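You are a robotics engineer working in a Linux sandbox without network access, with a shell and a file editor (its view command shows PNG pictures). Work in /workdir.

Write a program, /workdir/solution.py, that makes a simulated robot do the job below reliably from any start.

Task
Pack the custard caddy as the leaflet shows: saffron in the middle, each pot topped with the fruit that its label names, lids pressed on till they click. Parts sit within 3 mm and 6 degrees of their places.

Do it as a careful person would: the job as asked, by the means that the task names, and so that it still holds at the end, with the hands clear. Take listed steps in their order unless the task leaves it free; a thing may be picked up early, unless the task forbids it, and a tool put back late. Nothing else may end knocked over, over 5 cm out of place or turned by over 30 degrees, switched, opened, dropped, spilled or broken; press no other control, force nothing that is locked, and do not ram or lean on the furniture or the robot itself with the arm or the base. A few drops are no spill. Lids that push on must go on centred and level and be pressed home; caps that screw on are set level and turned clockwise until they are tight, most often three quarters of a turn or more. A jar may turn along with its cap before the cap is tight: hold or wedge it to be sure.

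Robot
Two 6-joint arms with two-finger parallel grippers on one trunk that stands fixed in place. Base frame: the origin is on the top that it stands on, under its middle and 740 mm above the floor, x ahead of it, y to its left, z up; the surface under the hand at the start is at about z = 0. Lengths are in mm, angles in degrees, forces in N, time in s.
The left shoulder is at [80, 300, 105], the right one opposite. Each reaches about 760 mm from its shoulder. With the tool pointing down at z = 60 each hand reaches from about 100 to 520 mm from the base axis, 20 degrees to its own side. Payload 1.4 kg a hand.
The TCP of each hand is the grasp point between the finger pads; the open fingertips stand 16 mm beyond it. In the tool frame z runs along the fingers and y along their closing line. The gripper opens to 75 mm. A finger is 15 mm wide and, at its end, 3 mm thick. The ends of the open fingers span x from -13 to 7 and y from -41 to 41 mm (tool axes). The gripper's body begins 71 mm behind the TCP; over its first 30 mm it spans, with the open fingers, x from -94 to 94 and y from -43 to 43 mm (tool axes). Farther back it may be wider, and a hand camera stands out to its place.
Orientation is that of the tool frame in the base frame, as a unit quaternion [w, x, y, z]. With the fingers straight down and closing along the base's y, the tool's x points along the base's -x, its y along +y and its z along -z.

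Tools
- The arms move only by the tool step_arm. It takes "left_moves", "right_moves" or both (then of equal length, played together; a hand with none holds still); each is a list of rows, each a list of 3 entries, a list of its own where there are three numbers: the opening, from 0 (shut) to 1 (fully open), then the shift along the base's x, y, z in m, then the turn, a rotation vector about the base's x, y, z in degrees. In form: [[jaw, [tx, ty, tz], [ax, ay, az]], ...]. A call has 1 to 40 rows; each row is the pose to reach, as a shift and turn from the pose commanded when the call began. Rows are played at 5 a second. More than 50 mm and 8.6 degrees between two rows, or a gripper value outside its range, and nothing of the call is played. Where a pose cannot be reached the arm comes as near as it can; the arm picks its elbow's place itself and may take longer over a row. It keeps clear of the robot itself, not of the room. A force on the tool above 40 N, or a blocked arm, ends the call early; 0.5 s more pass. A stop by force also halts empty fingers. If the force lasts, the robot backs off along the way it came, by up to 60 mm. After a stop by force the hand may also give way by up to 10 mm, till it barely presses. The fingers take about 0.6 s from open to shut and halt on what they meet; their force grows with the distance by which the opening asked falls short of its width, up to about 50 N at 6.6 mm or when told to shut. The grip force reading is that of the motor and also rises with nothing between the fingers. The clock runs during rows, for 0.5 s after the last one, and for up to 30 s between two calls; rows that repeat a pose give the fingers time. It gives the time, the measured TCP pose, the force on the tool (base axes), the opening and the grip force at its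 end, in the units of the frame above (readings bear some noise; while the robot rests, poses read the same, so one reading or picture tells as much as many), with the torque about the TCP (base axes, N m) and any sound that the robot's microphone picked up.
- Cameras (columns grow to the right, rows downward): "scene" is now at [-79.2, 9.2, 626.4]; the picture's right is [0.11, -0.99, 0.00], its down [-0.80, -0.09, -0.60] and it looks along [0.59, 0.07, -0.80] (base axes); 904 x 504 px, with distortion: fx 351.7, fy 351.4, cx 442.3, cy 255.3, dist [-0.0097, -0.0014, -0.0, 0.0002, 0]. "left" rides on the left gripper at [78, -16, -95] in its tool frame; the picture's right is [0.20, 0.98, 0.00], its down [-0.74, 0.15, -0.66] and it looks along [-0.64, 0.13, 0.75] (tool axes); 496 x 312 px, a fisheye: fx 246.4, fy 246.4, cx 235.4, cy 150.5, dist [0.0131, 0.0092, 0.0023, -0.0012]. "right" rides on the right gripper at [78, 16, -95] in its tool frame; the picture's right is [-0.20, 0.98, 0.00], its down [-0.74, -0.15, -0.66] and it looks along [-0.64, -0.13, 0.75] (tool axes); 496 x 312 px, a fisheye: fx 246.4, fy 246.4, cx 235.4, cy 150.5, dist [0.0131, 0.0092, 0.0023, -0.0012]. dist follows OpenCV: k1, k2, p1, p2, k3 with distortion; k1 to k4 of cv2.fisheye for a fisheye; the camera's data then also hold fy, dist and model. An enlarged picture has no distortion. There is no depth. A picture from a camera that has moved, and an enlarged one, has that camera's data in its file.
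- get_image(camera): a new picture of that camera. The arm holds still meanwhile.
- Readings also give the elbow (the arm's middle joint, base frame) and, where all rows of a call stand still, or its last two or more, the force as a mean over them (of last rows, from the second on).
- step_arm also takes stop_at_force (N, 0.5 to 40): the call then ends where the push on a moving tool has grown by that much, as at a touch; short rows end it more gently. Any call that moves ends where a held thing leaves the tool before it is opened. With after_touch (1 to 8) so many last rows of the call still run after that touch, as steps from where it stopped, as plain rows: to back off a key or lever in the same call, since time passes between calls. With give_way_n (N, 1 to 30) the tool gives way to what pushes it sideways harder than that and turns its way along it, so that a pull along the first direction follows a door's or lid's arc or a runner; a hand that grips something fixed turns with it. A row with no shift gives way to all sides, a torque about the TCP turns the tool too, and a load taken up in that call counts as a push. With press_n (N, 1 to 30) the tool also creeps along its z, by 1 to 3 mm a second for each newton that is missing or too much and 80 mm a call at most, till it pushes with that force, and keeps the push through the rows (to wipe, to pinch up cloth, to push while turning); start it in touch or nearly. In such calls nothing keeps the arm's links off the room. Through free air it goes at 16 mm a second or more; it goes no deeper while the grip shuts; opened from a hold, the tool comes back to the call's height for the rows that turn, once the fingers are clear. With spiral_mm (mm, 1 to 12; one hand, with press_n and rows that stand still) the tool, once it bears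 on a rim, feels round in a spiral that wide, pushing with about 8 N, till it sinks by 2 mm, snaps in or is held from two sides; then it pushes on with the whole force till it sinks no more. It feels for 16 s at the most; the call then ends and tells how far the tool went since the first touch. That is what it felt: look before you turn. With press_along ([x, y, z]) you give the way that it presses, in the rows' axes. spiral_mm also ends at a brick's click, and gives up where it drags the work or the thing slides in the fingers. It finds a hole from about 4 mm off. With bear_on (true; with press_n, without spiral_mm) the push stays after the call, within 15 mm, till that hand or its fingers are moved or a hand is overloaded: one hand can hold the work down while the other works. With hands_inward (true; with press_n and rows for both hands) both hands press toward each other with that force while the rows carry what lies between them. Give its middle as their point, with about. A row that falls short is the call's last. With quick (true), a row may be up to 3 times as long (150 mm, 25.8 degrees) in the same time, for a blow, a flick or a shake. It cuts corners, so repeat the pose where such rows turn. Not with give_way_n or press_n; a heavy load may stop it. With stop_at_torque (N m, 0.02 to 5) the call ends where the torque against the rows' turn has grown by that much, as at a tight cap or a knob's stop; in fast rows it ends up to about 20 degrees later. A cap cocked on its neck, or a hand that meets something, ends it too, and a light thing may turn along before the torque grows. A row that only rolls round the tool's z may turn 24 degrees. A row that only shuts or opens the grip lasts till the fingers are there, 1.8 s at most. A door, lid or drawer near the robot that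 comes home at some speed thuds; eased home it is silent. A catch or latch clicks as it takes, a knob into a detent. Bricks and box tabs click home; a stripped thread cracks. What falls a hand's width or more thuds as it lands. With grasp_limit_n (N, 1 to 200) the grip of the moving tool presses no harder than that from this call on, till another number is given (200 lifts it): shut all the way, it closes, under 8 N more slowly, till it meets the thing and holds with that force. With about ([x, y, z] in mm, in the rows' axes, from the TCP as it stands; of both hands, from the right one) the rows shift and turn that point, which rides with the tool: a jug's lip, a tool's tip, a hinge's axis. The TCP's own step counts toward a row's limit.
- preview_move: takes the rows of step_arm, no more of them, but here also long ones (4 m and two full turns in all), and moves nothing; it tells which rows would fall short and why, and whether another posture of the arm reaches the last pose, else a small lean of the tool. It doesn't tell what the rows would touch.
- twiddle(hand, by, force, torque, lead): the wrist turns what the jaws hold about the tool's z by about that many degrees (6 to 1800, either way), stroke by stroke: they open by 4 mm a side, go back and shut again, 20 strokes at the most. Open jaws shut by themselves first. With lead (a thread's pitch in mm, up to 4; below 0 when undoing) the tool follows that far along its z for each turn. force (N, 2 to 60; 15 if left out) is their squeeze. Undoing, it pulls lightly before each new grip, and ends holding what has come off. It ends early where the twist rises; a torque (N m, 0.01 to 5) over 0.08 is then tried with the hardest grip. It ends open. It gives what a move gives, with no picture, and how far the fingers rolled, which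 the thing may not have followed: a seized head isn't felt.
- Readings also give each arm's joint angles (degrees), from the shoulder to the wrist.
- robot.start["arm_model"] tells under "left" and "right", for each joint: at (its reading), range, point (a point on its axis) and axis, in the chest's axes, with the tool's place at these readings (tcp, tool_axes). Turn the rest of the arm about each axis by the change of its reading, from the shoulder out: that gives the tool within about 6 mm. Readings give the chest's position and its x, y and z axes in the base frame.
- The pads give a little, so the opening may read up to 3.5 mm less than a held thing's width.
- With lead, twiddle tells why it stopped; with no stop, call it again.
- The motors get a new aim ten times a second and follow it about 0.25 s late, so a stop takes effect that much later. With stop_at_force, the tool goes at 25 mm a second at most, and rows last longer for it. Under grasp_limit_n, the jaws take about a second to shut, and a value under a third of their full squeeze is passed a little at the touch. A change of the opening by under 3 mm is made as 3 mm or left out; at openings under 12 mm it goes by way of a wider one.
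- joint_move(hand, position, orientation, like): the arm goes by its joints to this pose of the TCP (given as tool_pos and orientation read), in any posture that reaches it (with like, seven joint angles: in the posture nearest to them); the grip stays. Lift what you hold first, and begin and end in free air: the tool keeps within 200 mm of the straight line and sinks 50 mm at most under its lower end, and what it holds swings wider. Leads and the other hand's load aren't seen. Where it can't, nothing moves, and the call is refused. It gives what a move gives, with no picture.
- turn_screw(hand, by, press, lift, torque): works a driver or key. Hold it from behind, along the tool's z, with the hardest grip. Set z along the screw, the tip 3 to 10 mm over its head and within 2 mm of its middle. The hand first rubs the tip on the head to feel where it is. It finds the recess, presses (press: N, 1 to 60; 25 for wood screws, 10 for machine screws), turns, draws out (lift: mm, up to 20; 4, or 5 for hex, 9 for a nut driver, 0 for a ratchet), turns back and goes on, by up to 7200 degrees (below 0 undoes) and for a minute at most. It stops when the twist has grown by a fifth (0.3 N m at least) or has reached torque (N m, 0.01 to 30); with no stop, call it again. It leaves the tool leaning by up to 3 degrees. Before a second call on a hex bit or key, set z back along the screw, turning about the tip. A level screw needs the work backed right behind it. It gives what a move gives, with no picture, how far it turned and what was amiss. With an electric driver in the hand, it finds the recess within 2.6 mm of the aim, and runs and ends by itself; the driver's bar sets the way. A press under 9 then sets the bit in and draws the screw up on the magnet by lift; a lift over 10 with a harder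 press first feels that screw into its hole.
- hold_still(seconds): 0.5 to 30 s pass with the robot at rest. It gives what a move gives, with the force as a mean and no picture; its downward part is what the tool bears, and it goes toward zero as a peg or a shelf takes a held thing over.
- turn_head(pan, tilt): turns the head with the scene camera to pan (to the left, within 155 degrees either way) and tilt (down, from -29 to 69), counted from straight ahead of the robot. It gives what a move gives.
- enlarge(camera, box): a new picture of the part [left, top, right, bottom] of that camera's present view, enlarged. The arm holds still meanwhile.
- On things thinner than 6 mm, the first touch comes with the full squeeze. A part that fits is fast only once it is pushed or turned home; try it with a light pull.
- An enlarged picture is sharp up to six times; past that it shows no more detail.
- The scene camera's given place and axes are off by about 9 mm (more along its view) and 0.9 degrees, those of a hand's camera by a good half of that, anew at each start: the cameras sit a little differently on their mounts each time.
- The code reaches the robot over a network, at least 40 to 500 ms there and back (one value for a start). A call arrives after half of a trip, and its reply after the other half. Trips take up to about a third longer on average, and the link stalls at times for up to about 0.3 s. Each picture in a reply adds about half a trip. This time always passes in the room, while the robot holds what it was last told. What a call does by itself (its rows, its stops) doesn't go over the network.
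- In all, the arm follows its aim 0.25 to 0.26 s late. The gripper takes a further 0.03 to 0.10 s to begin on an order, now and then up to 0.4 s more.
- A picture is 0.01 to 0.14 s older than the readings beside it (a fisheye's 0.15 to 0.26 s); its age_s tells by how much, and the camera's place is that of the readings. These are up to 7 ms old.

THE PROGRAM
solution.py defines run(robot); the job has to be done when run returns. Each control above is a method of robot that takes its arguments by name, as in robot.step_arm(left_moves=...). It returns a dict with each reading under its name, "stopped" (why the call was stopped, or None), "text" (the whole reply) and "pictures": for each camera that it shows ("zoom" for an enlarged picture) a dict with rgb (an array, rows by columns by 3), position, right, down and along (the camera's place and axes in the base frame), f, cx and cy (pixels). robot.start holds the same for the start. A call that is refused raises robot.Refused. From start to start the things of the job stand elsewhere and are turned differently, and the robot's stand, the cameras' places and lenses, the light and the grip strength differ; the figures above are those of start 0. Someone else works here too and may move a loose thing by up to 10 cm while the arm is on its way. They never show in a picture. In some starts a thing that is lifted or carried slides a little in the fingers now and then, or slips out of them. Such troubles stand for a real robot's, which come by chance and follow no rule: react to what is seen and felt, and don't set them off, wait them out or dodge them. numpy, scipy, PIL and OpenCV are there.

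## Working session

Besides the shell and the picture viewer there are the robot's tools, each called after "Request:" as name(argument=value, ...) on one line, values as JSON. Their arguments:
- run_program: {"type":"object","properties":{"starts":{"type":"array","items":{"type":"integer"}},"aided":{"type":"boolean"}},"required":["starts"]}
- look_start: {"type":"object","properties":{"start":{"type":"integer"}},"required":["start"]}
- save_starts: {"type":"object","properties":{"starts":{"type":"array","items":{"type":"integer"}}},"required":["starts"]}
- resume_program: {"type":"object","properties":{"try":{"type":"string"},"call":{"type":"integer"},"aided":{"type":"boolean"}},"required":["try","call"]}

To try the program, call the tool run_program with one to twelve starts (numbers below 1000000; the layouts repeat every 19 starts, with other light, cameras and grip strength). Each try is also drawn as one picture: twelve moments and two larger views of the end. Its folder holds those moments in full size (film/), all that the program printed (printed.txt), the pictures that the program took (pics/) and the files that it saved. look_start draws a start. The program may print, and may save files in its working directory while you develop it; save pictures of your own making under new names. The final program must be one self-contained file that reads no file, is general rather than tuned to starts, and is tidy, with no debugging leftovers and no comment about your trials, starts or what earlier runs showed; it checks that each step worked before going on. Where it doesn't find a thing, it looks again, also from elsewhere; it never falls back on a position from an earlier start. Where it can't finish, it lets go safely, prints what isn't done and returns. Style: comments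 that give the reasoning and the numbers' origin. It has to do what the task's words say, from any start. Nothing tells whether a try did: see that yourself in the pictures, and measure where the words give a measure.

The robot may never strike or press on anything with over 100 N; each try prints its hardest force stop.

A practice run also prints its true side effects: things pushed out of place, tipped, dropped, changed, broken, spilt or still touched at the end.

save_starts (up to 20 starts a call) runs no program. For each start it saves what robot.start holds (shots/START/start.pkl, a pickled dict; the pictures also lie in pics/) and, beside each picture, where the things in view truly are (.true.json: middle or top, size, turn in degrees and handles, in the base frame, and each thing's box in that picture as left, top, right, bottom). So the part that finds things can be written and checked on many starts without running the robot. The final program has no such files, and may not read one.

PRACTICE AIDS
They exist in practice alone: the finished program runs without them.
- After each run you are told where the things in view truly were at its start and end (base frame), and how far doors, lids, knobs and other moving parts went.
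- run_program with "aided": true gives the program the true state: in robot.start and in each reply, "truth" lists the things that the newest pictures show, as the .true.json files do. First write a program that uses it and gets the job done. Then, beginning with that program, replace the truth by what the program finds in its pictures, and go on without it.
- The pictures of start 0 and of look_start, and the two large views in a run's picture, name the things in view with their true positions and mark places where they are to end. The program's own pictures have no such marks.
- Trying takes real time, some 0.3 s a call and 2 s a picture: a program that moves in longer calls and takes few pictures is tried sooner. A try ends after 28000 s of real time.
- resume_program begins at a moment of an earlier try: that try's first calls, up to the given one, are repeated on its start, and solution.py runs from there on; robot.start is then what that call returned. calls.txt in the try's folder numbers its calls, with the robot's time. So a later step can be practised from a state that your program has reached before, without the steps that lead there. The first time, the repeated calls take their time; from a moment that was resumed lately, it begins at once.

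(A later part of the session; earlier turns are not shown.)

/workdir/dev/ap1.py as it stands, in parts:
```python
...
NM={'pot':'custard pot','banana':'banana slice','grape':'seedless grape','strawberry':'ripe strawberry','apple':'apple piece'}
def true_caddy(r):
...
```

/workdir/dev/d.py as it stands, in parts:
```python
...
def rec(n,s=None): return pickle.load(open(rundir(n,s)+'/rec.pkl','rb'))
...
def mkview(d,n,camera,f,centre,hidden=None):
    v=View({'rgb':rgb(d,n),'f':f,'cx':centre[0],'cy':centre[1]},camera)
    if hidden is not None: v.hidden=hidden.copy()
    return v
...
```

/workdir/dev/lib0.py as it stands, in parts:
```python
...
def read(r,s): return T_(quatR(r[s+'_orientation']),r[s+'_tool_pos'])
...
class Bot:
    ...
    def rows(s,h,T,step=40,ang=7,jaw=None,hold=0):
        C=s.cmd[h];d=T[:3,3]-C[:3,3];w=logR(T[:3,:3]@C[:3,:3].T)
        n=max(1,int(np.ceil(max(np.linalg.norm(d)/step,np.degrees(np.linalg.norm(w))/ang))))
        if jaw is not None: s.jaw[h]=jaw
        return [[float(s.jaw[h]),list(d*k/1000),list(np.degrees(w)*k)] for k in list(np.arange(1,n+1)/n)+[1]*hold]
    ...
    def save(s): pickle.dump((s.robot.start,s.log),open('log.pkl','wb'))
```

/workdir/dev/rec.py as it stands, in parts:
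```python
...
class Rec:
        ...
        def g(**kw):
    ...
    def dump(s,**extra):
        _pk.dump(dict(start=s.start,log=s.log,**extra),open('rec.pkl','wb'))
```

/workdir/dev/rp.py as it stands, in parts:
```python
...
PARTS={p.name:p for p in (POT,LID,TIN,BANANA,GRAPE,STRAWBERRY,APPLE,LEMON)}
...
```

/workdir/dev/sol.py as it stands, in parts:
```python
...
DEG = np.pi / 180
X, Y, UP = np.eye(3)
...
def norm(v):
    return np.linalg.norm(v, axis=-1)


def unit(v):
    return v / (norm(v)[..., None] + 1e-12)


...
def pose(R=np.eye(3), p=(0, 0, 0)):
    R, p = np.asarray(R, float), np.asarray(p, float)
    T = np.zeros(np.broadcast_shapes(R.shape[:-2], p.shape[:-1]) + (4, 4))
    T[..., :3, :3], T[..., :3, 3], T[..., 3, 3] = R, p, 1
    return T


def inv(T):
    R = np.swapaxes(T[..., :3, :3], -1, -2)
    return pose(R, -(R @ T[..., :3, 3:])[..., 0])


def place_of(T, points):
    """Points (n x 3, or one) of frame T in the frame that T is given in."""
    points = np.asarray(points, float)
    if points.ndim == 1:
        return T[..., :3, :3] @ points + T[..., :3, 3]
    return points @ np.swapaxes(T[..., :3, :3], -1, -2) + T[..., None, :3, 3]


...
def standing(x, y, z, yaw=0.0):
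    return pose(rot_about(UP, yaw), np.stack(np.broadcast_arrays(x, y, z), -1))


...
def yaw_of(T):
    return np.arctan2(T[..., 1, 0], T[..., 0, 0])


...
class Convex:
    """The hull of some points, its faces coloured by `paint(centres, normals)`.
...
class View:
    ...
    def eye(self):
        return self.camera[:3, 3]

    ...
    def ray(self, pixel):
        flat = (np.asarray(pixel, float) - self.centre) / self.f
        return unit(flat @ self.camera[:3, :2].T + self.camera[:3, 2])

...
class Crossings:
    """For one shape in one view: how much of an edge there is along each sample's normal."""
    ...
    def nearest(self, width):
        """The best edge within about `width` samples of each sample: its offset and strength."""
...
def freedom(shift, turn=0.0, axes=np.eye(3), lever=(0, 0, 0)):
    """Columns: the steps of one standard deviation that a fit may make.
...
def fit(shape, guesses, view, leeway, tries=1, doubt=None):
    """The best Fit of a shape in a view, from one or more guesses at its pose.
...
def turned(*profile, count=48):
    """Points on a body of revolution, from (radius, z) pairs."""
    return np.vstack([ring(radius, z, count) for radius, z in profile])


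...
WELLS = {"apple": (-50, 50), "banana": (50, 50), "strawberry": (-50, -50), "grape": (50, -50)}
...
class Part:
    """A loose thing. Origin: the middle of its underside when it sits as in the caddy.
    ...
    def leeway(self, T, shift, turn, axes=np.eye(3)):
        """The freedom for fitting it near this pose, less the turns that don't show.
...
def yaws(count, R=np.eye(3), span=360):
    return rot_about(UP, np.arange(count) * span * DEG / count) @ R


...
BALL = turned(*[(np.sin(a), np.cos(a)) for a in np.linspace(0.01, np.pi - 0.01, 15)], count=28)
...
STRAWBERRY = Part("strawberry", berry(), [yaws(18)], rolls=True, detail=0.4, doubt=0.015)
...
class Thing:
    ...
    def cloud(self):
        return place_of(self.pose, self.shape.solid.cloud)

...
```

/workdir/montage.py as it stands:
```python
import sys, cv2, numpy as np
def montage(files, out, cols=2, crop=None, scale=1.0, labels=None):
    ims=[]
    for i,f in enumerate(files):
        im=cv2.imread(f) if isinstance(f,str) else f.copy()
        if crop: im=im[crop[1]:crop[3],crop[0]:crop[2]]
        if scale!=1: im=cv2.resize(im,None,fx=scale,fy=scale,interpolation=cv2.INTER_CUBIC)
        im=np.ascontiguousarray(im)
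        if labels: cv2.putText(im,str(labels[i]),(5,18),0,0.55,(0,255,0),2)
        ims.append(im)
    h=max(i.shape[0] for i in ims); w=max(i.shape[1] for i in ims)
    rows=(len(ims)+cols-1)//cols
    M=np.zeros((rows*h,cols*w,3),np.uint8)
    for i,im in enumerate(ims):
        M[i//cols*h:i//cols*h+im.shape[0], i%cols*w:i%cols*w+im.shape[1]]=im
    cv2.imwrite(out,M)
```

```bash
cd /workdir/dev && cat > sb2.py <<'E'
from ap1 import *
import glob
np.set_printoptions(precision=1,suppress=True,linewidth=200)
nm=sys.argv[1];rows=[]
for n in map(int,sys.argv[2:]):
  for d in sorted(glob.glob('/workdir/runs/%03d_start*'%n),key=lambda d:int(d.split('start')[1])):
    s=int(d.split('start')[1]);r=rec(n,s)
    try: C=true_caddy(r)
    except Exception: continue
    caddy=None
    for i,(t,k,name,e) in enumerate(r['L']):
        if t=='caddy': caddy=e['pose']
        if t=='placed' and name==nm:
            part=PARTS[nm];mid=place_of(e['pose'],part.solid.middle);loc=place_of(inv(caddy),mid);w=np.r_[WELLS[nm],0]
            th=[x for x in r['log'][k-1][2].get('truth',[]) if x['name']==NM[nm]]
            if not th or e['score']<0.5: continue
            tr=place_of(inv(C),th[0]['centre'])-w;ray=unit(place_of(inv(caddy),e['camera'][:3,3])-loc);dist=norm(e['camera'][:3,3]-mid)
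            yw=(th[0]['yaw']-yaw_of(C)/DEG+180)%360-180;sy=yaw_of(inv(caddy)@e['pose'])/DEG
            rows.append([n,s,k,*tr[:2],*(loc-w)[:2],yw,sy,np.arcsin(ray[2])/DEG,np.arctan2(ray[1],ray[0])/DEG,dist,th[0]['tilt'],yaw_of(C)/DEG])
R=np.array(rows);np.save('/workdir/tmp/sb_%s.npy'%nm,R)
ok=(norm(R[:,3:5])<6)&((abs(R[:,7])<20)|(nm!='strawberry'))
for lab,m in (('near',ok&(R[:,11]<165)),('far',ok&(R[:,11]>=165))):
    e=R[m,3:5]-R[m,5:7];print(lab,m.sum(),'true',R[m,3:5].mean(0),R[m,3:5].std(0),'seen',R[m,5:7].mean(0),'true-seen',e.mean(0),e.std(0))
    az=R[m,10]*DEG;al=e[:,0]*np.cos(az)+e[:,1]*np.sin(az);ac=-e[:,0]*np.sin(az)+e[:,1]*np.cos(az);print('   toward camera %.2f +-%.2f across %.2f +-%.2f'%(al.mean(),al.std(),ac.mean(),ac.std()))
E
for f in strawberry grape banana apple; do echo $f; python3 sb2.py $f 32 38 39; done; python3 - <<'E'
import numpy as np
np.set_printoptions(precision=1,suppress=True,linewidth=200)
R=np.load('/workdir/tmp/sb_strawberry.npy');print(R[R[:,0]==39])
E
```

```text
strawberry
near 29 true [0.6 0.5] [1.2 1.6] seen [ 1.  -0.3] true-seen [-0.3  0.8] [1.  1.1]
   toward camera -1.11 +-1.18 across 0.44 +-0.56
far 47 true [0.9 0.2] [1.  1.3] seen [ 1.1 -0.1] true-seen [-0.2  0.3] [0.5 0.5]
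   toward camera -0.36 +-0.55 across 0.22 +-0.47
grape
near 32 true [ 0.2 -0.5] [0.9 0.8] seen [ 0.  -0.5] true-seen [0.2 0.1] [0.4 0.6]
   toward camera -0.02 +-0.49 across 0.28 +-0.48
far 36 true [ 0.2 -0.3] [0.7 0.8] seen [ 0.  -0.5] true-seen [0.2 0.2] [0.5 0.4]
   toward camera 0.18 +-0.56 across 0.02 +-0.35
banana
near 25 true [0.3 0.8] [0.7 1. ] seen [0.3 0.5] true-seen [0.  0.3] [0.6 0.5]
   toward camera -0.27 +-0.61 across 0.03 +-0.48
far 22 true [0.3 0.6] [0.7 0.9] seen [-0.   0.3] true-seen [0.3 0.3] [0.4 0.7]
   toward camera -0.33 +-0.68 across -0.01 +-0.54
apple
near 29 true [-0.   0.1] [0.5 1.1] seen [-0.2  0.2] true-seen [ 0.2 -0.1] [0.4 0.6]
   toward camera 0.24 +-0.55 across 0.30 +-0.37
far 48 true [ 0.1 -0.1] [0.5 1. ] seen [-0.1 -0.2] true-seen [0.2 0.1] [0.5 0.6]
   toward camera 0.06 +-0.62 across 0.06 +-0.46
[[  39.   237.   281.    -0.9    0.1    0.6   -0.4    3.6    6.4   38.7    8.3  122.4    0.   -89.6]
 [  39.   237.   285.    -0.9    0.1   -0.5   -0.2    3.6    5.    62.7  -42.5  199.4    0.   -89.6]
 [  39.   238.   254.     2.7    1.8    1.1   -0.2   -3.8   -0.1   38.7 -120.4  139.7    0.   -89.2]
 [  39.   238.   258.     2.7    1.8    1.9    1.3   -3.8   -6.3   83.4  -22.5  169.2    0.   -89.2]
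 [  39.   239.   281.     0.6   -1.5   -0.3   -1.3   -4.4   -5.4   34.3  175.4  124.3    0.   -89.6]
 [  39.   239.   285.     0.6   -1.5    1.2   -2.2   -4.4   -3.    62.7 -129.6  201.8    0.   -89.6]
 [  39.   239.   327.    -0.4    2.5    1.5    1.     0.6    1.2   50.7  -19.2  128.2    0.   -89.6]
 [  39.   239.   331.    -0.4    2.5    0.6    1.4    0.6   -0.7   70.1  -33.1  172.8    0.   -89.6]
 [  39.   240.   277.    -0.4    0.5    0.6   -0.3   -6.    -4.7   37.2  -35.5  125.4    0.  -103. ]
 [  39.   240.   281.    -0.4    0.5   -0.6    0.6   -6.    -7.4   70.7  -27.3  172.4    0.  -103. ]
 [  39.   241.   265.     0.3    1.3    1.1   -1.4    2.2   -3.3   38.1  -51.8  126.9    0.   -96.2]
 [  39.   241.   269.     0.3    1.3    0.5    0.6    2.2    1.5   69.9  -18.1  202.     0.   -96.2]
 [  39.   242.   366.     1.6    1.9    2.     0.8    0.3   -1.6   37.3  -55.2  136.5    0.   -72.3]
 [  39.   242.   370.     1.6    1.9    1.6    1.9    0.3   -0.4   69.8  -45.6  199.4    0.   -72.3]
 [  39.   242.   405.     1.6    1.9    1.     0.2   -1.7    0.9   36.8 -105.1  132.7    0.   -72.3]
 [  39.   242.   409.     1.6    1.9    1.6    1.6   -1.7   -2.6   69.9  -45.6  199.6    0.   -72.3]
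 [  39.   243.   280.     0.9    0.9    2.4   -0.1    4.1    1.    41.    -6.   140.4    0.   -98.1]
 [  39.   243.   284.     0.9    0.9    1.7    0.2    4.1    4.7   57.5  -10.8  170.4    0.   -98.1]
 [  39.   244.   210.    -1.3   -2.     0.7   -0.4    4.3   -9.1   36.3   54.6  137.3    0.   176.7]
 [  39.   244.   214.    -1.3   -2.     0.1   -1.4    4.3    4.7   83.1   86.7  169.9    0.   176.7]
 [  39.   245.   273.     2.    -0.     1.9   -0.4    7.1    3.1   37.1  170.1  129.9    0.   -90.1]
 [  39.   245.   277.     2.    -0.     2.4   -0.6    7.1    7.5   83.1  167.5  169.8    0.   -90.1]
 [  39.   245.   315.     2.    -0.     2.3   -0.4    7.1    5.    83.9  -10.8  170.4    0.   -90.1]
 [  39.   245.   385.     2.    -0.     2.3   -0.4    7.1    4.9   83.8  -10.2  169.5    0.   -90.1]
 [  39.   245.   426.     2.    -0.     2.2   -0.4    7.1    4.9   83.3  -13.7  170.2    0.   -90.1]
 [  39.   245.   466.     2.    -0.     2.2   -0.4    7.1    4.8   83.4  -11.8  171.1    0.   -90.1]
 [  39.   245.   503.     2.    -0.     2.3   -0.4    7.1    5.    83.3  -12.   170.8    0.   -90.1]
 [  39.   245.   567.     2.    -0.     2.3   -0.4    7.1    4.5   83.7   -8.9  168.     0.   -90.1]
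 [  39.   246.   218.    -1.6   -3.3   -1.5   -3.3    1.8   -3.    57.9 -113.2  123.8    0.  -179.8]
 [  39.   246.   236.     1.4   -1.4    1.3   -1.3    3.8    6.6   58.1 -110.8  124.     0.  -179.8]
 [  39.   246.   240.     1.4   -1.4    2.    -1.4    3.8    3.2   62.7  -44.4  200.5    0.  -179.8]
 [  39.   246.   397.     1.4   -1.4    1.8   -1.9    3.8    0.8   71.7  -31.   198.9    0.  -179.8]
 [  39.   246.   489.     1.4   -1.4    2.5   -1.3    3.8    0.7   71.8  -30.9  197.7    0.  -179.8]
 [  39.   246.   542.     1.4   -1.4    2.5   -2.2    3.8    0.4   71.5  -30.9  198.8    0.  -179.8]
 [  39.   246.   550.     1.4   -1.4    2.2   -1.4    3.8    4.4   70.8   -7.   199.6    0.  -179.8]
 [  39.   246.   597.     1.4   -1.4    2.3   -1.5    3.8    1.2   72.   -30.8  197.4    0.  -179.8]
 [  39.   246.   651.     1.4   -1.4    2.5   -1.4    3.8    0.    71.9  -30.   199.1    0.  -179.8]
 [  39.   246.   703.     1.4   -1.4    2.3   -2.     3.8    0.5   72.5  -30.6  198.2    0.  -179.8]
 [  39.   246.   754.     1.4   -1.4    2.4   -2.     3.8    1.2   72.   -29.8  197.9    0.  -179.8]
 [  39.   247.   270.    -1.2    3.7    0.5    1.3    3.     1.8   40.6  -47.2  129.2    0.   -98. ]
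 [  39.   247.   274.    -1.2    3.7   -0.5    2.5    3.     0.8   83.9   -1.6  171.4    0.   -98. ]
 [  39.   247.   302.     1.1    2.     1.5    1.1    0.    -2.2   54.8   -6.4  134.9    0.   -98. ]
 [  39.   247.   306.     1.1    2.     1.4    1.     0.    -2.    83.3    6.2  169.7    0.   -98. ]
 [  39.   248.   305.     0.2    0.3    1.4    0.4    2.     0.9   36.    21.8  130.7    0.   -90. ]
 [  39.   248.   309.     0.2    0.3    0.3    0.2    2.     0.1   84.     9.9  171.1    0.   -90. ]
 [  39.   248.   372.     0.2    0.3   -0.1    0.4    2.    -0.    84.2 -167.6  168.9    0.   -90. ]
 [  39.   248.   404.     0.2    0.3   -0.8    0.5    2.    -0.    84.7 -170.6  167.     0.   -90. ]
 [  39.   248.   436.     0.2    0.3   -0.     0.5    2.    -0.1   84.1 -171.6  169.8    0.   -90. ]
 [  39.   248.   468.     0.2    0.3   -0.     0.5    2.    -0.    84.4 -173.9  169.2    0.   -90. ]
 [  39.   248.   500.     0.2    0.3   -0.1    0.4    2.     0.2   84.  -168.1  166.9    0.   -90. ]
 [  39.   248.   532.     0.2    0.3    0.1    0.8    2.     0.5   84.3 -175.5  168.3    0.   -90. ]]
```

```bash
cd /workdir && cat src/30_edges.py; cat dev/d.py
```

```text
# ---------------------------------------------------------------------------
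# Fitting shapes to pictures. A shape lists samples of the edges that it shows
# to an eye, one a row: the point, the direction along the edge, a direction
# across it, and the change of colour expected on crossing that way. A colour
# is three logarithms: of the brightness, of red over green and of green over
# blue. Differences of these don't depend on the light or the colour cast.
# ---------------------------------------------------------------------------

POINT, ALONG, ACROSS, CHANGE = slice(0, 3), slice(3, 6), slice(6, 9), slice(9, 12)


def brighter(size):
    return [size, 0, 0]


def any_change(size):
    """An edge of about this contrast, which may go either way."""
    return [size, np.nan, np.nan]


def edge_rows(points, along, across, change):
    return np.hstack([np.broadcast_to(np.asarray(a, float), points.shape)
                      for a in (points, along, across, change)])


def line(a, b, across, count, change):
    a, b = np.asarray(a, float), np.asarray(b, float)
    share = (np.arange(count)[:, None] + 1) / (count + 1)
    return edge_rows(a + share * (b - a), unit(b - a), across, change)


def rectangle(x0, x1, y0, y1, z, spacing, change):
    nx, ny = max(2, round((x1 - x0) / spacing)), max(2, round((y1 - y0) / spacing))
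    return np.vstack([line((x0, y0, z), (x1, y0, z), -Y, nx, change),
                      line((x0, y1, z), (x1, y1, z), Y, nx, change),
                      line((x0, y0, z), (x0, y1, z), -X, ny, change),
                      line((x1, y0, z), (x1, y1, z), X, ny, change)])


def arc(radius, z, change, eye=X, span=(0, 180), count=48, centre=(0, 0)):
    """The part of a level circle that lies `span` degrees either way from the eye's side."""
    angle = (np.arange(count) + 0.5) * 360 / count - 180
    angle = angle[(abs(angle) >= span[0]) & (abs(angle) <= span[1])] * DEG
    angle = angle + np.arctan2(eye[1], eye[0])
    out = np.stack([np.cos(angle), np.sin(angle), 0 * angle], 1)
    return edge_rows(radius * out + [centre[0], centre[1], z], np.cross(UP, out), out, change)


class Convex:
    """The hull of some points, its faces coloured by `paint(centres, normals)`.

    Colours count against the white of the table and the boards. The edges that show
    are the outline, and the creases between faces of unlike colour.
    """

    def __init__(self, cloud, paint, count):
        hull = ConvexHull(cloud)
        self.cloud, self.count, self.planes = cloud[hull.vertices], count, hull.equations
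        a, b, c = cloud[hull.simplices.T]
        self.centres, areas = (a + b + c) / 3, np.cumsum(norm(np.cross(b - a, c - a)))
        self.fair_sample = np.searchsorted(areas, (np.arange(100) + 0.5) * areas[-1] / 100)
        self.colours = np.broadcast_to(paint(self.centres, self.planes[:, :3]), self.centres.shape)
        face, corner = np.nonzero(hull.neighbors > np.arange(len(self.planes))[:, None])
        self.faces = np.stack([face, hull.neighbors[face, corner]], 1)
        self.starts = cloud[hull.simplices[face, (corner + 1) % 3]]
        self.spans = cloud[hull.simplices[face, (corner + 2) % 3]] - self.starts
        self.crease = norm(np.diff(self.colours[self.faces], axis=1)[:, 0]) > 0.15

    def edges(self, eye):
        facing = (self.planes @ np.r_[eye, 1] > 0)[self.faces]
        shown = np.flatnonzero((facing[:, 0] != facing[:, 1]) | (facing[:, 0] & self.crease))
        ends = np.cumsum(norm(np.cross(self.spans[shown], unit(self.starts[shown] - eye))))
        at = (np.arange(self.count) + 0.5) * ends[-1] / self.count
        pick = np.searchsorted(ends, at)
        k = shown[pick]
        share = (ends[pick] - at) / np.diff(ends, prepend=0)[pick]
        points = self.starts[k] + share[:, None] * self.spans[k]
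        near, far = np.where(facing[k, :1], self.faces[k], self.faces[k, ::-1]).T
        across = unit(np.cross(self.spans[k], points - eye))
        across *= np.sign(np.sum(across * (points - self.centres[near]), 1))[:, None]
        change = facing[k].all(1)[:, None] * self.colours[far] - self.colours[near]
        return edge_rows(points, unit(np.cross(across, points - eye)), across, change)


class View:
    """An enlarged picture (these have no distortion) and the pose of its camera.

    It is `plain` while the things of interest are seen against the white table. Pixels marked
    in `hidden` show nothing of interest, and the things listed in `screens` hide what is behind them.
    """

    def __init__(self, picture, camera):
        self.rgb = np.asarray(picture["rgb"])
        self.f, self.centre = picture["f"], np.array([picture["cx"], picture["cy"]])
        self.size = np.array(self.rgb.shape[1::-1])
        self.camera, self.plain, self.screens = camera, True, []
        self.hidden = np.zeros(self.rgb.shape[:2], np.uint8)
        self._colours = {}

    @property
    def eye(self):
        return self.camera[:3, 3]

    @property
    def projection(self):
        """The matrix that takes a direction from the eye to its pixel."""
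        return np.array([[self.f, 0, self.centre[0]], [0, self.f, self.centre[1]], [0, 0, 1]]) @ self.camera[:3, :3].T

    def colours(self, blur):
        """The smoothed picture's colours; 8 is added to quieten the grain in the dark."""
        if blur not in self._colours:
            rgb = cv2.GaussianBlur(self.rgb.astype(np.float32), (0, 0), blur) + 8
            log = np.log(rgb)
            self._colours[blur] = np.dstack([np.log(cv2.cvtColor(rgb, cv2.COLOR_RGB2GRAY)), log[..., :2] - log[..., 1:]])
        return self._colours[blur]

    @cached_property
    def white(self):
        """The table's colour, for the table fills most of a wide picture."""
        return np.median(self.colours(1.5)[::5, ::5][self.hidden[::5, ::5] == 0], 0)

    @cached_property
    def against_table(self):
        return self.colours(1.5) - self.white

    @cached_property
    def screened(self):
        """The silhouettes of the screens."""
        mask = 0 * self.hidden
        for thing in self.screens:
            self.paint(mask, thing.outline)
        return mask

    def sample(self, image, points):
        """The values of an image the size of this view where it shows the points."""
        x, y = np.moveaxis(np.clip(np.rint(self.project(points)), 0, self.size - 1).astype(int), -1, 0)
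        return image[y, x]

    def depth(self, points):
        return (points - self.eye) @ self.camera[:3, 2]

    def project(self, points):
        local = (points - self.eye) @ self.camera[:3, :3]
        return self.centre + self.f * local[..., :2] / np.maximum(local[..., 2:], 1.0)

    def ray(self, pixel):
        flat = (np.asarray(pixel, float) - self.centre) / self.f
        return unit(flat @ self.camera[:3, :2].T + self.camera[:3, 2])

    def point_at_height(self, pixel, z):
        ray = self.ray(pixel)
        return self.eye + ray * (z - self.eye[2]) / np.minimum(ray[..., 2:], -1e-3)

    def shows(self, points):
        pixels = self.project(points)
        shown = np.all((pixels > 2) & (pixels < self.size - 3), -1) & (self.sample(self.hidden, points) == 0)
        steps = np.array([2, 7, 15, 27, 44, 66])[:, None, None]
        for thing in self.screens:
            near = shown & (norm(points - thing.middle) < norm(thing.shape.solid.half) + steps.max())
            if near.any():
                shown[near] = thing.distance(points[near] + steps * unit(self.eye - points[near])).min(0) > 0
        return shown

    def paint(self, mask, points, margin=0.0):
        """Fills the silhouette of convex points, widened by `margin` mm, in a mask."""
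        points = points[self.depth(points) > 15]
        if len(points) >= 3:
            hull = cv2.convexHull(np.clip(self.project(points), -9000, 9000).astype(np.int32))
            cv2.fillConvexPoly(mask, hull, 1)
            width = round(2 * margin * self.f / self.depth(points).mean())
            if width > 1:
                cv2.polylines(mask, [hull], True, 1, min(width, 200))
        return mask

    def hide(self, points, margin=0.0):
        self.paint(self.hidden, points, margin)


class Crossings:
    """For one shape in one view: how much of an edge there is along each sample's normal."""

    def __init__(self, shape, T, view, basis, reach):
        rows = shape.edges(place_of(inv(T), view.eye))
        self.expected = len(rows)
        rows = rows[view.shows(place_of(T, rows[:, POINT]))]
        self.view, self.points = view, rows[:, POINT]
        points = place_of(T, self.points)
        self.pixels = view.project(points)
        along = unit(view.project(points + 0.05 * rows[:, ALONG] @ T[:3, :3].T) - self.pixels)
        across = view.project(points + 0.05 * rows[:, ACROSS] @ T[:3, :3].T) - self.pixels
        self.normal = along @ np.array([[0.0, 1], [-1, 0]])
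        self.normal *= np.sign(np.sum(self.normal * across, 1))[:, None]
        self.slopes = self.slopes_at(T, basis)
        # Sample no finer than the shape's own detail, so that big soft edges look sharp.
        self.pixels_per_mm = view.f / max(view.depth(T[:3, 3]), 40.0)
        self.pitch = float(np.clip(np.round(2 * shape.detail * self.pixels_per_mm) / 2, 1, 4))
        wanted = reach * self.pixels_per_mm if reach else 2.5 * norm(self.slopes).max(initial=0)
        self.half = int(np.clip(wanted / self.pitch, 3, 90))
        self.strength = self.measure(along, rows[:, CHANGE]) if len(rows) else np.zeros((0, 2 * self.half + 1))

    def offsets_at(self, T):
        moved_to = self.view.project(place_of(T, self.points))
        return np.sum((moved_to - self.pixels) * self.normal, -1)

    def slopes_at(self, T, basis):
        return ((self.offsets_at(moved(T, 1e-3 * basis.T)) - self.offsets_at(T)) / 1e-3).T

    def measure(self, along, change):
        steps = np.arange(-self.half - 3, self.half + 4)[:, None] * self.pitch
        colours = 0.0
        for side in (-1.5, 0.0, 1.5):
            at = self.pixels[:, None] + steps * self.normal[:, None] + side * self.pitch * along[:, None]
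            colours = colours + cv2.remap(self.view.colours(0.7 * self.pitch), at.astype(np.float32), None,
                                          cv2.INTER_LINEAR, borderMode=cv2.BORDER_REPLICATE) / 3
        # Brightness is sharp: half of a change falls within one sample either side. The cameras
        # smear hue, so that is compared three samples either side.
        light, hue = colours[:, 4:-2, 0] - colours[:, 2:-4, 0], colours[:, 6:, 1:] - colours[:, :-6, 1:]
        wanted_light, wanted_hue = change[:, :1], np.nan_to_num(change[:, 1:])
        by_light = light / (0.5 * wanted_light + 1e-6)
        by_light = np.where(np.isnan(change[:, 1:2]), abs(by_light), np.maximum(by_light, 0))
        # Where the hue changes it decides, for a shadow can reverse the brightness; that only sharpens.
        like = np.einsum("nsc,nc->ns", hue, unit(wanted_hue))
        unlike = np.sqrt(np.maximum(norm(hue) ** 2 - like ** 2, 0))
        by_hue = np.clip((like - 0.5 * unlike) / (0.6 * norm(wanted_hue)[:, None] + 1e-6), 0, 1.5)
        if not self.view.plain:
            by_hue = np.minimum(norm(hue) / 0.25 + abs(light) / 0.15, 1.5)
        by_hue *= 0.8 + 0.5 * np.sqrt(abs(light) / (0.5 * abs(wanted_light) + 0.1))
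        return np.where(norm(wanted_hue)[:, None] > 0.2, by_hue, by_light)

    def nearest(self, width):
        """The best edge within about `width` samples of each sample: its offset and strength."""
        s, k = self.strength, np.arange(len(self.strength))
        peak = (s[:, 1:-1] >= s[:, :-2]) & (s[:, 1:-1] > s[:, 2:])
        near = np.exp(-0.5 * (np.arange(1 - self.half, self.half) / width) ** 2)
        j = np.argmax(np.tanh(s[:, 1:-1]) * peak * near, 1) + 1
        left, top, right = s[k, j - 1], s[k, j], s[k, j + 1]
        fine = np.clip(0.5 * (left - right) / np.minimum(left - 2 * top + right, -1e-9), -0.5, 0.5)
        return j - self.half + fine, top * peak[k, j - 1]


class Fit:
    """A fitted pose, the share of the edges in view that were found, and the share in view.

    `weight` times a step from the pose gives that step in standard deviations.
    """

    def __init__(self, T, score=0.0, shown=0.0, weight=np.zeros((6, 6))):
        self.pose, self.score, self.shown, self.weight = T, score, shown, weight

    def is_real(self, view):
        """A true fit finds a third of a part's edges by their hues, or half by any change; a false one far fewer."""
        return self.score > (0.25 if view.plain else 0.38)


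def freedom(shift, turn=0.0, axes=np.eye(3), lever=(0, 0, 0)):
    """Columns: the steps of one standard deviation that a fit may make.

    Shifts (mm) and turns (degrees) count along `axes`; the turns are about the point that
    lies at `lever` from the shape's origin.
    """
    shifts = (axes * np.broadcast_to(shift, 3)).T
    turns = (axes * np.broadcast_to(turn, 3) * DEG).T
    steps = np.vstack([np.hstack([shifts, 0 * shifts]),
                       np.hstack([np.cross(lever, turns), turns])])
    return steps[norm(steps) > 0].T


def search(shape, T, view, basis, rng):
    """Random search, coarse to fine, for the step that lays most samples on edges."""
    c = Crossings(shape, T, view, basis, None)
    count, samples = basis.shape[1], np.arange(len(c.strength))
    mean, spread = np.zeros(count), np.eye(count)
    for share in (0.12, 0.08, 0.05, 0.03, 0.02):
        trials = mean + rng.standard_normal((700, count)) @ spread.T
        trials[0] = mean
        blur = max(0.8, share * c.half / 2.5)
        strength = gaussian_filter1d(np.tanh(c.strength ** 2), blur, axis=1) * max(1.0, blur)
        strength[:, [0, -1]] = 0
        at = np.clip(np.rint(trials @ c.slopes.T / c.pitch).astype(int) + c.half, 0, 2 * c.half)
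        found = strength[samples, at].sum(1) / (len(samples) + 1)
        best = trials[np.argsort(0.004 * np.sum(trials ** 2, 1) - found)[:24]]
        mean = best[:5].mean(0)
        spread = np.linalg.cholesky((best - mean).T @ (best - mean) / 20 + 1e-4 * np.eye(count))
    return moved(T, basis @ mean)


def refine(shape, T, view, basis, prior):
    """Gauss-Newton on the nearest edges, in ever narrower windows, held gently to `prior`."""
    unbasis = np.linalg.pinv(basis)
    for width in (4.0, 2.5, 1.5, 1.0, 1.0):
        c = Crossings(shape, T, view, basis, 3 * width * shape.detail)
        offset, strength = c.nearest(width)
        slopes, trust = c.slopes / c.pitch, np.tanh(strength ** 2)
        drift, z = unbasis @ step_between(prior, T), np.zeros(basis.shape[1])
        for _ in range(4):
            # Neighbouring samples err alike, so each is given an error of a whole sample.
            weights = trust / (1 + ((offset - slopes @ z) / (0.5 * width)) ** 2)
            z = np.linalg.solve(slopes.T @ (weights[:, None] * slopes) + np.eye(len(z)),
                                slopes.T @ (weights * offset) - drift)
        T = moved(T, basis @ z)
    hits = trust * np.exp(-0.5 * (offset - slopes @ z) ** 2)
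    values, vectors = np.linalg.eigh(slopes.T @ (weights[:, None] * slopes))
    return Fit(T, hits.sum() / max(len(hits), 12), len(hits) / c.expected,
               (vectors * np.sqrt(np.maximum(values, 0))).T @ unbasis)


def fit(shape, guesses, view, leeway, tries=1, doubt=None):
    """The best Fit of a shape in a view, from one or more guesses at its pose.

    `leeway` is a freedom, or a function that gives the freedom for a guess. A shape that is
    larger than its model looks nearer; `doubt` is that share, which is taken out again.
    """
    rng, best = np.random.default_rng(0), None
    for guess in np.reshape(guesses, (-1, 4, 4)):
        nearer = np.r_[(doubt or shape.doubt) * (view.eye - guess[:3, 3]), 0, 0, 0]
        basis = np.column_stack([leeway(guess) if callable(leeway) else leeway, nearer])
        for _ in range(tries):
            T = guess
            for share in (1.0, 0.4):
                T = search(shape, T, view, share * basis, rng)
            result = refine(shape, T, view, basis, guess)
            result.pose = moved(result.pose, -nearer * (np.linalg.pinv(basis)[-1] @ step_between(guess, result.pose)))
            if best is None or result.score * result.shown > best.score * best.shown:
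                best = result
    return best
import os;os.environ['OMP_NUM_THREADS']=os.environ['OPENBLAS_NUM_THREADS']='1'
import sys,pickle,glob,time,json
sys.path[:0]=['/workdir/dev','/workdir']
from sol import *
from montage import montage
np.set_printoptions(suppress=True,linewidth=170,precision=3)
def rundir(n,s=None): return sorted(glob.glob(f'/workdir/runs/{n:03d}_start{"*" if s is None else s}'))[0]
def rec(n,s=None): return pickle.load(open(rundir(n,s)+'/rec.pkl','rb'))
import functools
@functools.lru_cache(None)
def picmap(d):
    log=pickle.load(open(d+'/rec.pkl','rb'))['log'];ns=[p['n'] for l in log for p in l[2]['pictures'].values()]
    fs=[f for f in sorted(glob.glob(d+'/pics/*.png'),key=lambda f:int(f.split('/')[-1].split('_')[0])) if '/000_' not in f]
    if len(fs)!=len(ns): print('picmap',len(fs),len(ns));fs=fs[-len(ns):]
    return dict(zip(ns,fs))
def rgb(d,n): return cv2.imread(picmap(d)[n])[...,::-1].copy()
def mkview(d,n,camera,f,centre,hidden=None):
    v=View({'rgb':rgb(d,n),'f':f,'cx':centre[0],'cy':centre[1]},camera)
    if hidden is not None: v.hidden=hidden.copy()
    return v
def draw(v,shape=None,T=None,scale=1,col=(0,255,0),im=None,gain=1):
    if im is None:
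        im=cv2.resize(np.clip(v.rgb[...,::-1]*float(gain),0,255).astype(np.uint8),None,fx=scale,fy=scale,interpolation=cv2.INTER_AREA if scale<1 else cv2.INTER_CUBIC)
    if shape is not None:
        rows=shape.edges(place_of(inv(T),v.eye));W=place_of(T,rows[:,:3]);P=v.project(W);ok=v.shows(W)
        for p,o in zip((P+.5)*scale-.5,ok):
            if abs(p).max()<5000: cv2.circle(im,(int(p[0]*8),int(p[1]*8)),8,col if o else (255,0,0),-1,cv2.LINE_AA,3)
    return im
```

```bash
cd /workdir/dev && cat > sb3.py <<'E'
# collect strawberry views with true poses
from ap1 import *
import glob
D=[]
for n in (29,30,32,36,37,38,39):
  for d in sorted(glob.glob('/workdir/runs/%03d_start*'%n),key=lambda d:int(d.split('start')[1])):
    s=int(d.split('start')[1])
    try: r=rec(n,s);C=true_caddy(r)
    except Exception: continue
    caddy=None;cy=None
    for t,k,name,e in r['L']:
        if t=='caddy': caddy=e['pose']
        if name!='strawberry' or t not in('placed','inspect','in hand') or e['score']<0.55: continue
        th=[x for x in r['log'][k-1][2].get('truth',[]) if x['name']==NM[name]]
        if not th or th[0]['tilt']>(3 if t=='in hand' else 1): continue
        x=th[0];M=caddy@inv(C);T=M@standing(x['centre'][0],x['centre'][1],x['centre'][2]-14.5,x['yaw']*DEG)
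        loc=place_of(inv(caddy),T[:3,3]);inpot=t=='placed' and norm(loc[:2]-WELLS[name])<6 and abs(loc[2]-55)<2
        if t=='placed' and not inpot: continue
        if inpot: T[2,3]=place_of(caddy,np.r_[loc[:2],55])[2]
        D.append(dict(e,run=n,start=s,k=k,tag=t,true=T,dir=d,caddy=caddy,size=x.get('size')))
pickle.dump(D,open('/workdir/tmp/sb3.pkl','wb'))
import collections;print(collections.Counter(x['tag'] for x in D),collections.Counter(str(x['size']) for x in D))
print(x)
E
python3 sb3.py; python3 -c "
from d import *
print(STRAWBERRY.solid.middle,STRAWBERRY.solid.half,STRAWBERRY.hull.cloud.min(0),STRAWBERRY.hull.cloud.max(0))"
```

```text
Counter({'inspect': 205, 'in hand': 165, 'placed': 138}) Counter({'[31.0, 31.0, 29.0]': 508})
{'name': 'ripe strawberry', 'centre': [270.0, -50.0, 69.0], 'size': [31.0, 31.0, 29.0], 'yaw': -88.0, 'tilt': 0, 'foot_top_z': [55.0, 84.0]}
[ 0.724 -0.074 14.77 ] [15.626 15.575 14.77 ] [-14.901 -15.649   0.   ] [16.35  15.501 29.54 ]
```

```bash
cd /workdir/dev && cat > sb4.py <<'E'
# refit the strawberry's radial polynomial
from d import *
import scipy.sparse as sp
from scipy.sparse.linalg import spsolve
N=int(sys.argv[1]);D=[x for x in pickle.load(open('/workdir/tmp/sb3.pkl','rb')) if x['tag']!='in hand']
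def view(x):
    v=mkview(x['dir'],x['k'],x['camera'],x['f'],x['centre']);v.hidden=np.unpackbits(x['hidden'])[:v.hidden.size].reshape(v.hidden.shape).copy();v.plain=False;return v
POW=[(a,b,c) for c in (0,1) for a in range(N+1) for b in range(N+1) if a+b+c<=N]
def basis(u): return np.stack([u[:,0]**a*u[:,1]**b*u[:,2]**c for a,b,c in POW],1)
C0=np.array([0,0,14.5]);FINE=turned(*[(np.sin(a), np.cos(a)) for a in np.linspace(0.01, np.pi - 0.01, 25)], count=48)
def shape(co): return Part('strawberry',Convex(np.maximum(FINE*(basis(FINE)@co)[:,None]+C0,(-99,-99,0)),lambda c,n:(-1.3,0.95,0.0),90),[yaws(18)],rolls=True,detail=0.4,doubt=0.015)
cl=STRAWBERRY.hull.cloud-(0.3,-0.3,0.3)-C0;co=np.linalg.solve(basis(unit(cl)).T@basis(unit(cl))+1e-3*np.eye(len(POW)),basis(unit(cl)).T@norm(cl))
V=[view(x) for x in D]
for x in D:
    x['T0']=x['true'].copy()
    if x['tag']=='inspect': x['T0'][:3,3]=x['pose'][:3,3]+x['T0'][:3,:3]@(0.3,-0.3,0.3)
    x['T']=x['T0'].copy()
    if x['tag']=='placed':
        sight=unit(x['camera'][:3,3]-x['T'][:3,3]);dd=x['pose'][:3,3]+x['T0'][:3,:3]@(0.3,-0.3,0.3)-x['T'][:3,3];x['T'][:3,3]+=dd-sight*(dd@sight)
for it,width in enumerate((3,2.5,2,1.5,1.2,1,1)):
    S=shape(co);P=len(POW);H=np.zeros((P+3*len(D),)*2);g=np.zeros(len(H));res=[]
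    for i,(x,v) in enumerate(zip(D,V)):
        c=Crossings(S,x['T'],v,freedom(1.0),3*width*0.4);off,stn=c.nearest(width)
        if len(off)<15: continue
        u=unit(c.points-C0);sl=c.slopes/c.pitch
        J=np.hstack([basis(u)*np.sum(sl*(u@x['T'][:3,:3].T),1)[:,None],sl]);w=np.tanh(stn**2)/(1+(off/(0.6*width))**2)
        mm=1/norm(sl).mean();w=w*(mm/0.6)**2*(c.points[:,2]>1.5)
        idx=np.r_[np.arange(P),P+3*i+np.arange(3)];H[np.ix_(idx,idx)]+=J.T@(w[:,None]*J);g[idx]+=J.T@(w*off)
        res.append(np.mean(np.tanh(stn**2)*np.exp(-0.5*off**2)))
    for i,x in enumerate(D):
        s=np.array([0.55,0.55,0.3]) if x['tag']=='placed' else np.array([3,3,3.]);k=P+3*i+np.arange(3)
        H[k,k]+=1/s**2;g[k]+=(x['T0'][:3,3]-x['T'][:3,3])/s**2
    H[:P,:P]+=0.3*basis(BALL).T@basis(BALL)/len(BALL)*20+1e-3*np.eye(P)
    z=np.linalg.solve(H,g);co=co+z[:P]
    for i,x in enumerate(D): x['T'][:3,3]+=z[P+3*i:P+3*i+3]
    e=np.array([(x['T'][:3,3]-x['T0'][:3,3])@x['T0'][:3,:3] for x in D if x['tag']=='placed'])
    print(it,'score %.3f'%np.mean(res),'placed dev',e.mean(0).round(2),e.std(0).round(2),'box',S.hull.cloud.min(0).round(1),S.hull.cloud.max(0).round(1),flush=True)
print(POW,co.round(2).tolist());pickle.dump((POW,co),open('/workdir/tmp/sb4_%d.pkl'%N,'wb'))
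E
(python3 sb4.py 3 > ../tmp/o3.txt &  python3 sb4.py 6 > ../tmp/o6.txt; wait); cut -c1-200 ../tmp/o3.txt ../tmp/o6.txt
```

```text
0 score 0.671 placed dev [-0.08 -0.56 -0.05] [0.58 0.57 0.23] box [-15.3 -15.3   0. ] [16.  16.1 29.3]
1 score 0.726 placed dev [-0.09 -0.49 -0.04] [0.56 0.55 0.19] box [-15.4 -15.4   0. ] [16.  16.  29.1]
2 score 0.745 placed dev [-0.08 -0.43 -0.03] [0.54 0.53 0.16] box [-15.4 -15.4   0. ] [16.  15.9 29.2]
3 score 0.753 placed dev [-0.07 -0.36 -0.02] [0.51 0.51 0.14] box [-15.5 -15.5   0. ] [15.9 15.9 29.2]
4 score 0.758 placed dev [-0.06 -0.3  -0.02] [0.49 0.49 0.12] box [-15.5 -15.6   0. ] [15.9 15.8 29.2]
5 score 0.761 placed dev [-0.05 -0.24 -0.02] [0.47 0.47 0.11] box [-15.5 -15.6   0. ] [15.9 15.8 29.3]
6 score 0.762 placed dev [-0.05 -0.23 -0.01] [0.45 0.45 0.1 ] box [-15.5 -15.7   0. ] [15.9 15.7 29.3]
[(0, 0, 0), (0, 1, 0), (0, 2, 0), (0, 3, 0), (1, 0, 0), (1, 1, 0), (1, 2, 0), (2, 0, 0), (2, 1, 0), (3, 0, 0), (0, 0, 1), (0, 1, 1), (0, 2, 1), (1, 0, 1), (1, 1, 1), (2, 0, 1)] [15.35, -2.16, 0.12, 2.
0 score 0.675 placed dev [ 0.01 -0.1  -0.02] [0.56 0.57 0.22] box [-15.3 -15.4   0. ] [16.  16.  29.3]
1 score 0.749 placed dev [-0.   -0.06  0.  ] [0.54 0.54 0.18] box [-15.4 -15.9   0. ] [15.9 15.5 28.9]
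2 score 0.775 placed dev [ 0.   -0.06  0.01] [0.53 0.52 0.14] box [-15.4 -15.9   0. ] [15.8 15.4 28.5]
3 score 0.788 placed dev [ 0.   -0.06  0.01] [0.51 0.5  0.12] box [-15.4 -15.9   0. ] [15.8 15.5 28.5]
4 score 0.797 placed dev [ 0.   -0.05  0.01] [0.5  0.48 0.11] box [-15.4 -15.9   0. ] [15.7 15.5 28.6]
5 score 0.802 placed dev [ 0.   -0.05  0.01] [0.49 0.47 0.11] box [-15.4 -15.8   0. ] [15.7 15.5 28.7]
6 score 0.804 placed dev [ 0.   -0.04  0.01] [0.48 0.46 0.1 ] box [-15.4 -15.8   0. ] [15.7 15.5 28.7]
[(0, 0, 0), (0, 1, 0), (0, 2, 0), (0, 3, 0), (0, 4, 0), (0, 5, 0), (0, 6, 0), (1, 0, 0), (1, 1, 0), (1, 2, 0), (1, 3, 0), (1, 4, 0), (1, 5, 0), (2, 0, 0), (2, 1, 0), (2, 2, 0), (2, 3, 0), (2, 4, 0), (
```

```bash
cd /workdir/dev && sed -i 's/enumerate((3,2.5,2,1.5,1.2,1,1))/enumerate((3,3,2.5,2.5,2,2,1.5,1.5,1.5,1.2,1.2,1.2))/' sb4.py && python3 - <<'E'
s=open('sb3.py').read()
s=s.replace("    for t,k,name,e in r['L']:\n        if t=='caddy': caddy=e['pose']\n","    for i,(t,k,name,e) in enumerate(r['L']):\n        if t=='caddy': caddy=e['pose']\n        nxt=r['L'][i+1] if i+1<len(r['L']) else (0,0);over=t=='in hand' and nxt[0]=='caddy' and nxt[1]==k+1\n        if over: caddy=nxt[3]['pose']\n").replace("dict(e,run","dict(e,over=over,run")
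open('sb3.py','w').write(s)
E
python3 sb3.py >/dev/null; (python3 sb4.py 4 > ../tmp/o4.txt &  python3 sb4.py 5 > ../tmp/o5.txt; wait; python3 sb4.py 3 > ../tmp/o3.txt &  python3 sb4.py 6 > ../tmp/o6.txt; wait); for n in 3 4 5 6; do tail -2 ../tmp/o$n.txt | head -1; done
cat > sb5.py <<'E'
from d import *
D=pickle.load(open('/workdir/tmp/sb3.pkl','rb'))
def view(x):
    v=mkview(x['dir'],x['k'],x['camera'],x['f'],x['centre']);v.hidden=np.unpackbits(x['hidden'])[:v.hidden.size].reshape(v.hidden.shape).copy();v.plain=False;return v
def load(N):
    if N==0: return STRAWBERRY
    POW,co=pickle.load(open('/workdir/tmp/sb4_%d.pkl'%N,'rb'));u=BALL if N<5 else turned(*[(np.sin(a), np.cos(a)) for a in np.linspace(0.01, np.pi - 0.01, 21)], count=40)
    B=np.stack([u[:,0]**a*u[:,1]**b*u[:,2]**c for a,b,c in POW],1)
    return Part('strawberry',Convex(np.maximum(u*(B@co)[:,None]+(0,0,14.5),(-99,-99,0)),lambda c,n:(-1.3,0.95,0.0),70),[yaws(18)],rolls=True,detail=0.4,doubt=0.015)
for N in map(int,sys.argv[1:]):
    S=load(N);out={}
    for x in D:
        g=x['guess']
        if abs(yaw_of(inv(g)@x['true']))>25*DEG: continue
        if x['tag']=='placed':
            v=view(x);f=fit(S,g,v,S.leeway(g,(2,2,0.3),(1,1,12)),tries=4,doubt=0.03);lab='near' if norm(v.eye-g[:3,3])<175 and v.eye[2]-g[2,3]<135 else 'far'
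        elif x['over']:
            v=view(x);ax=x['camera'][:3,:3];f=fit(S,g,v,S.leeway(g,(0.7,0.7,0.7),(1,2.5,1.5)),tries=2);lab='hand'
        else: continue
        e=(x['true'][:3,3]-f.pose[:3,3]);ray=unit((v.eye-g[:3,3])*[1,1,0])
        out.setdefault(lab,[]).append([*(e@x['caddy'][:3,:3]),e@ray,e@np.cross(UP,ray),f.score,yaw_of(inv(f.pose)@x['true'])/DEG])
    for k,a in out.items(): a=np.array(a);print(N,k,len(a),'mean',a.mean(0).round(2),'sd',a.std(0).round(2),'rms %.2f'%np.sqrt(np.mean(norm(a[:,:2])**2)),flush=True)
E
(python3 sb5.py 0 3 > ../tmp/oa.txt & python3 sb5.py 4 5 6 > ../tmp/ob.txt; wait); cat ../tmp/oa.txt ../tmp/ob.txt
```

```text
11 score 0.776 placed dev [-0.06 -0.24 -0.01] [0.45 0.46 0.1 ] box [-15.5 -15.7   0. ] [15.9 15.8 29.4]
11 score 0.801 placed dev [ 0.01 -0.11  0.01] [0.48 0.47 0.09] box [-15.5 -15.7   0. ] [15.8 15.5 29.4]
11 score 0.814 placed dev [ 0.01 -0.04  0.01] [0.49 0.47 0.1 ] box [-15.4 -15.7   0. ] [15.7 15.5 29.1]
11 score 0.814 placed dev [ 0.   -0.04  0.  ] [0.49 0.48 0.09] box [-15.4 -15.7   0. ] [15.7 15.5 28.9]
0 hand 99 mean [ 0.45  0.74  0.23 -0.62  0.53  0.8   0.86] sd [0.91 1.   0.92 1.14 0.78 0.05 3.69] rms 1.60
0 near 60 mean [ 0.33  0.65  0.   -0.99  0.39  0.8   0.77] sd [1.03 1.02 0.03 1.02 0.66 0.04 4.82] rms 1.62
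0 far 69 mean [ 0.4   0.24 -0.   -0.06  0.26  0.8   1.  ] sd [0.52 0.56 0.01 0.68 0.53 0.03 1.92] rms 0.90
3 hand 99 mean [ 0.25  0.6   0.01 -0.28  0.44  0.8   0.62] sd [0.84 0.82 0.93 1.05 0.65 0.07 3.53] rms 1.34
3 near 60 mean [ 0.11  0.46 -0.01 -0.45  0.32  0.81  0.22] sd [0.72 0.69 0.03 0.79 0.53 0.04 5.89] rms 1.10
3 far 69 mean [ 0.06  0.2   0.   -0.1   0.21  0.81 -0.39] sd [0.49 0.6  0.01 0.57 0.52 0.04 2.3 ] rms 0.80
4 hand 99 mean [ 0.21  0.42 -0.05 -0.21  0.41  0.81  0.31] sd [0.82 0.81 0.93 1.   0.57 0.06 3.41] rms 1.24
4 near 60 mean [-0.06  0.22 -0.01 -0.31  0.26  0.82  0.62] sd [0.64 0.69 0.03 0.72 0.51 0.04 4.4 ] rms 0.97
4 far 69 mean [ 0.   -0.03  0.   -0.04  0.14  0.83 -0.25] sd [0.48 0.56 0.01 0.5  0.52 0.05 2.03] rms 0.73
5 hand 99 mean [ 0.24  0.35 -0.06 -0.17  0.39  0.81  0.27] sd [0.81 0.78 0.93 0.98 0.56 0.07 3.54] rms 1.20
5 near 60 mean [-0.02  0.17 -0.01 -0.26  0.26  0.83  0.97] sd [0.69 0.71 0.03 0.83 0.45 0.05 4.24] rms 1.01
5 far 69 mean [ 0.02 -0.09  0.   -0.01  0.1   0.86 -0.38] sd [0.48 0.54 0.01 0.5  0.52 0.06 2.17] rms 0.73
6 hand 99 mean [ 0.25  0.32 -0.08 -0.15  0.38  0.82  0.37] sd [0.84 0.77 0.9  0.99 0.56 0.07 3.46] rms 1.21
6 near 60 mean [-0.04  0.18 -0.01 -0.22  0.27  0.83  1.63] sd [0.62 0.63 0.03 0.71 0.44 0.05 4.4 ] rms 0.91
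6 far 69 mean [ 0.03 -0.1   0.   -0.    0.07  0.87 -0.81] sd [0.48 0.53 0.01 0.5  0.51 0.05 1.92] rms 0.72
```

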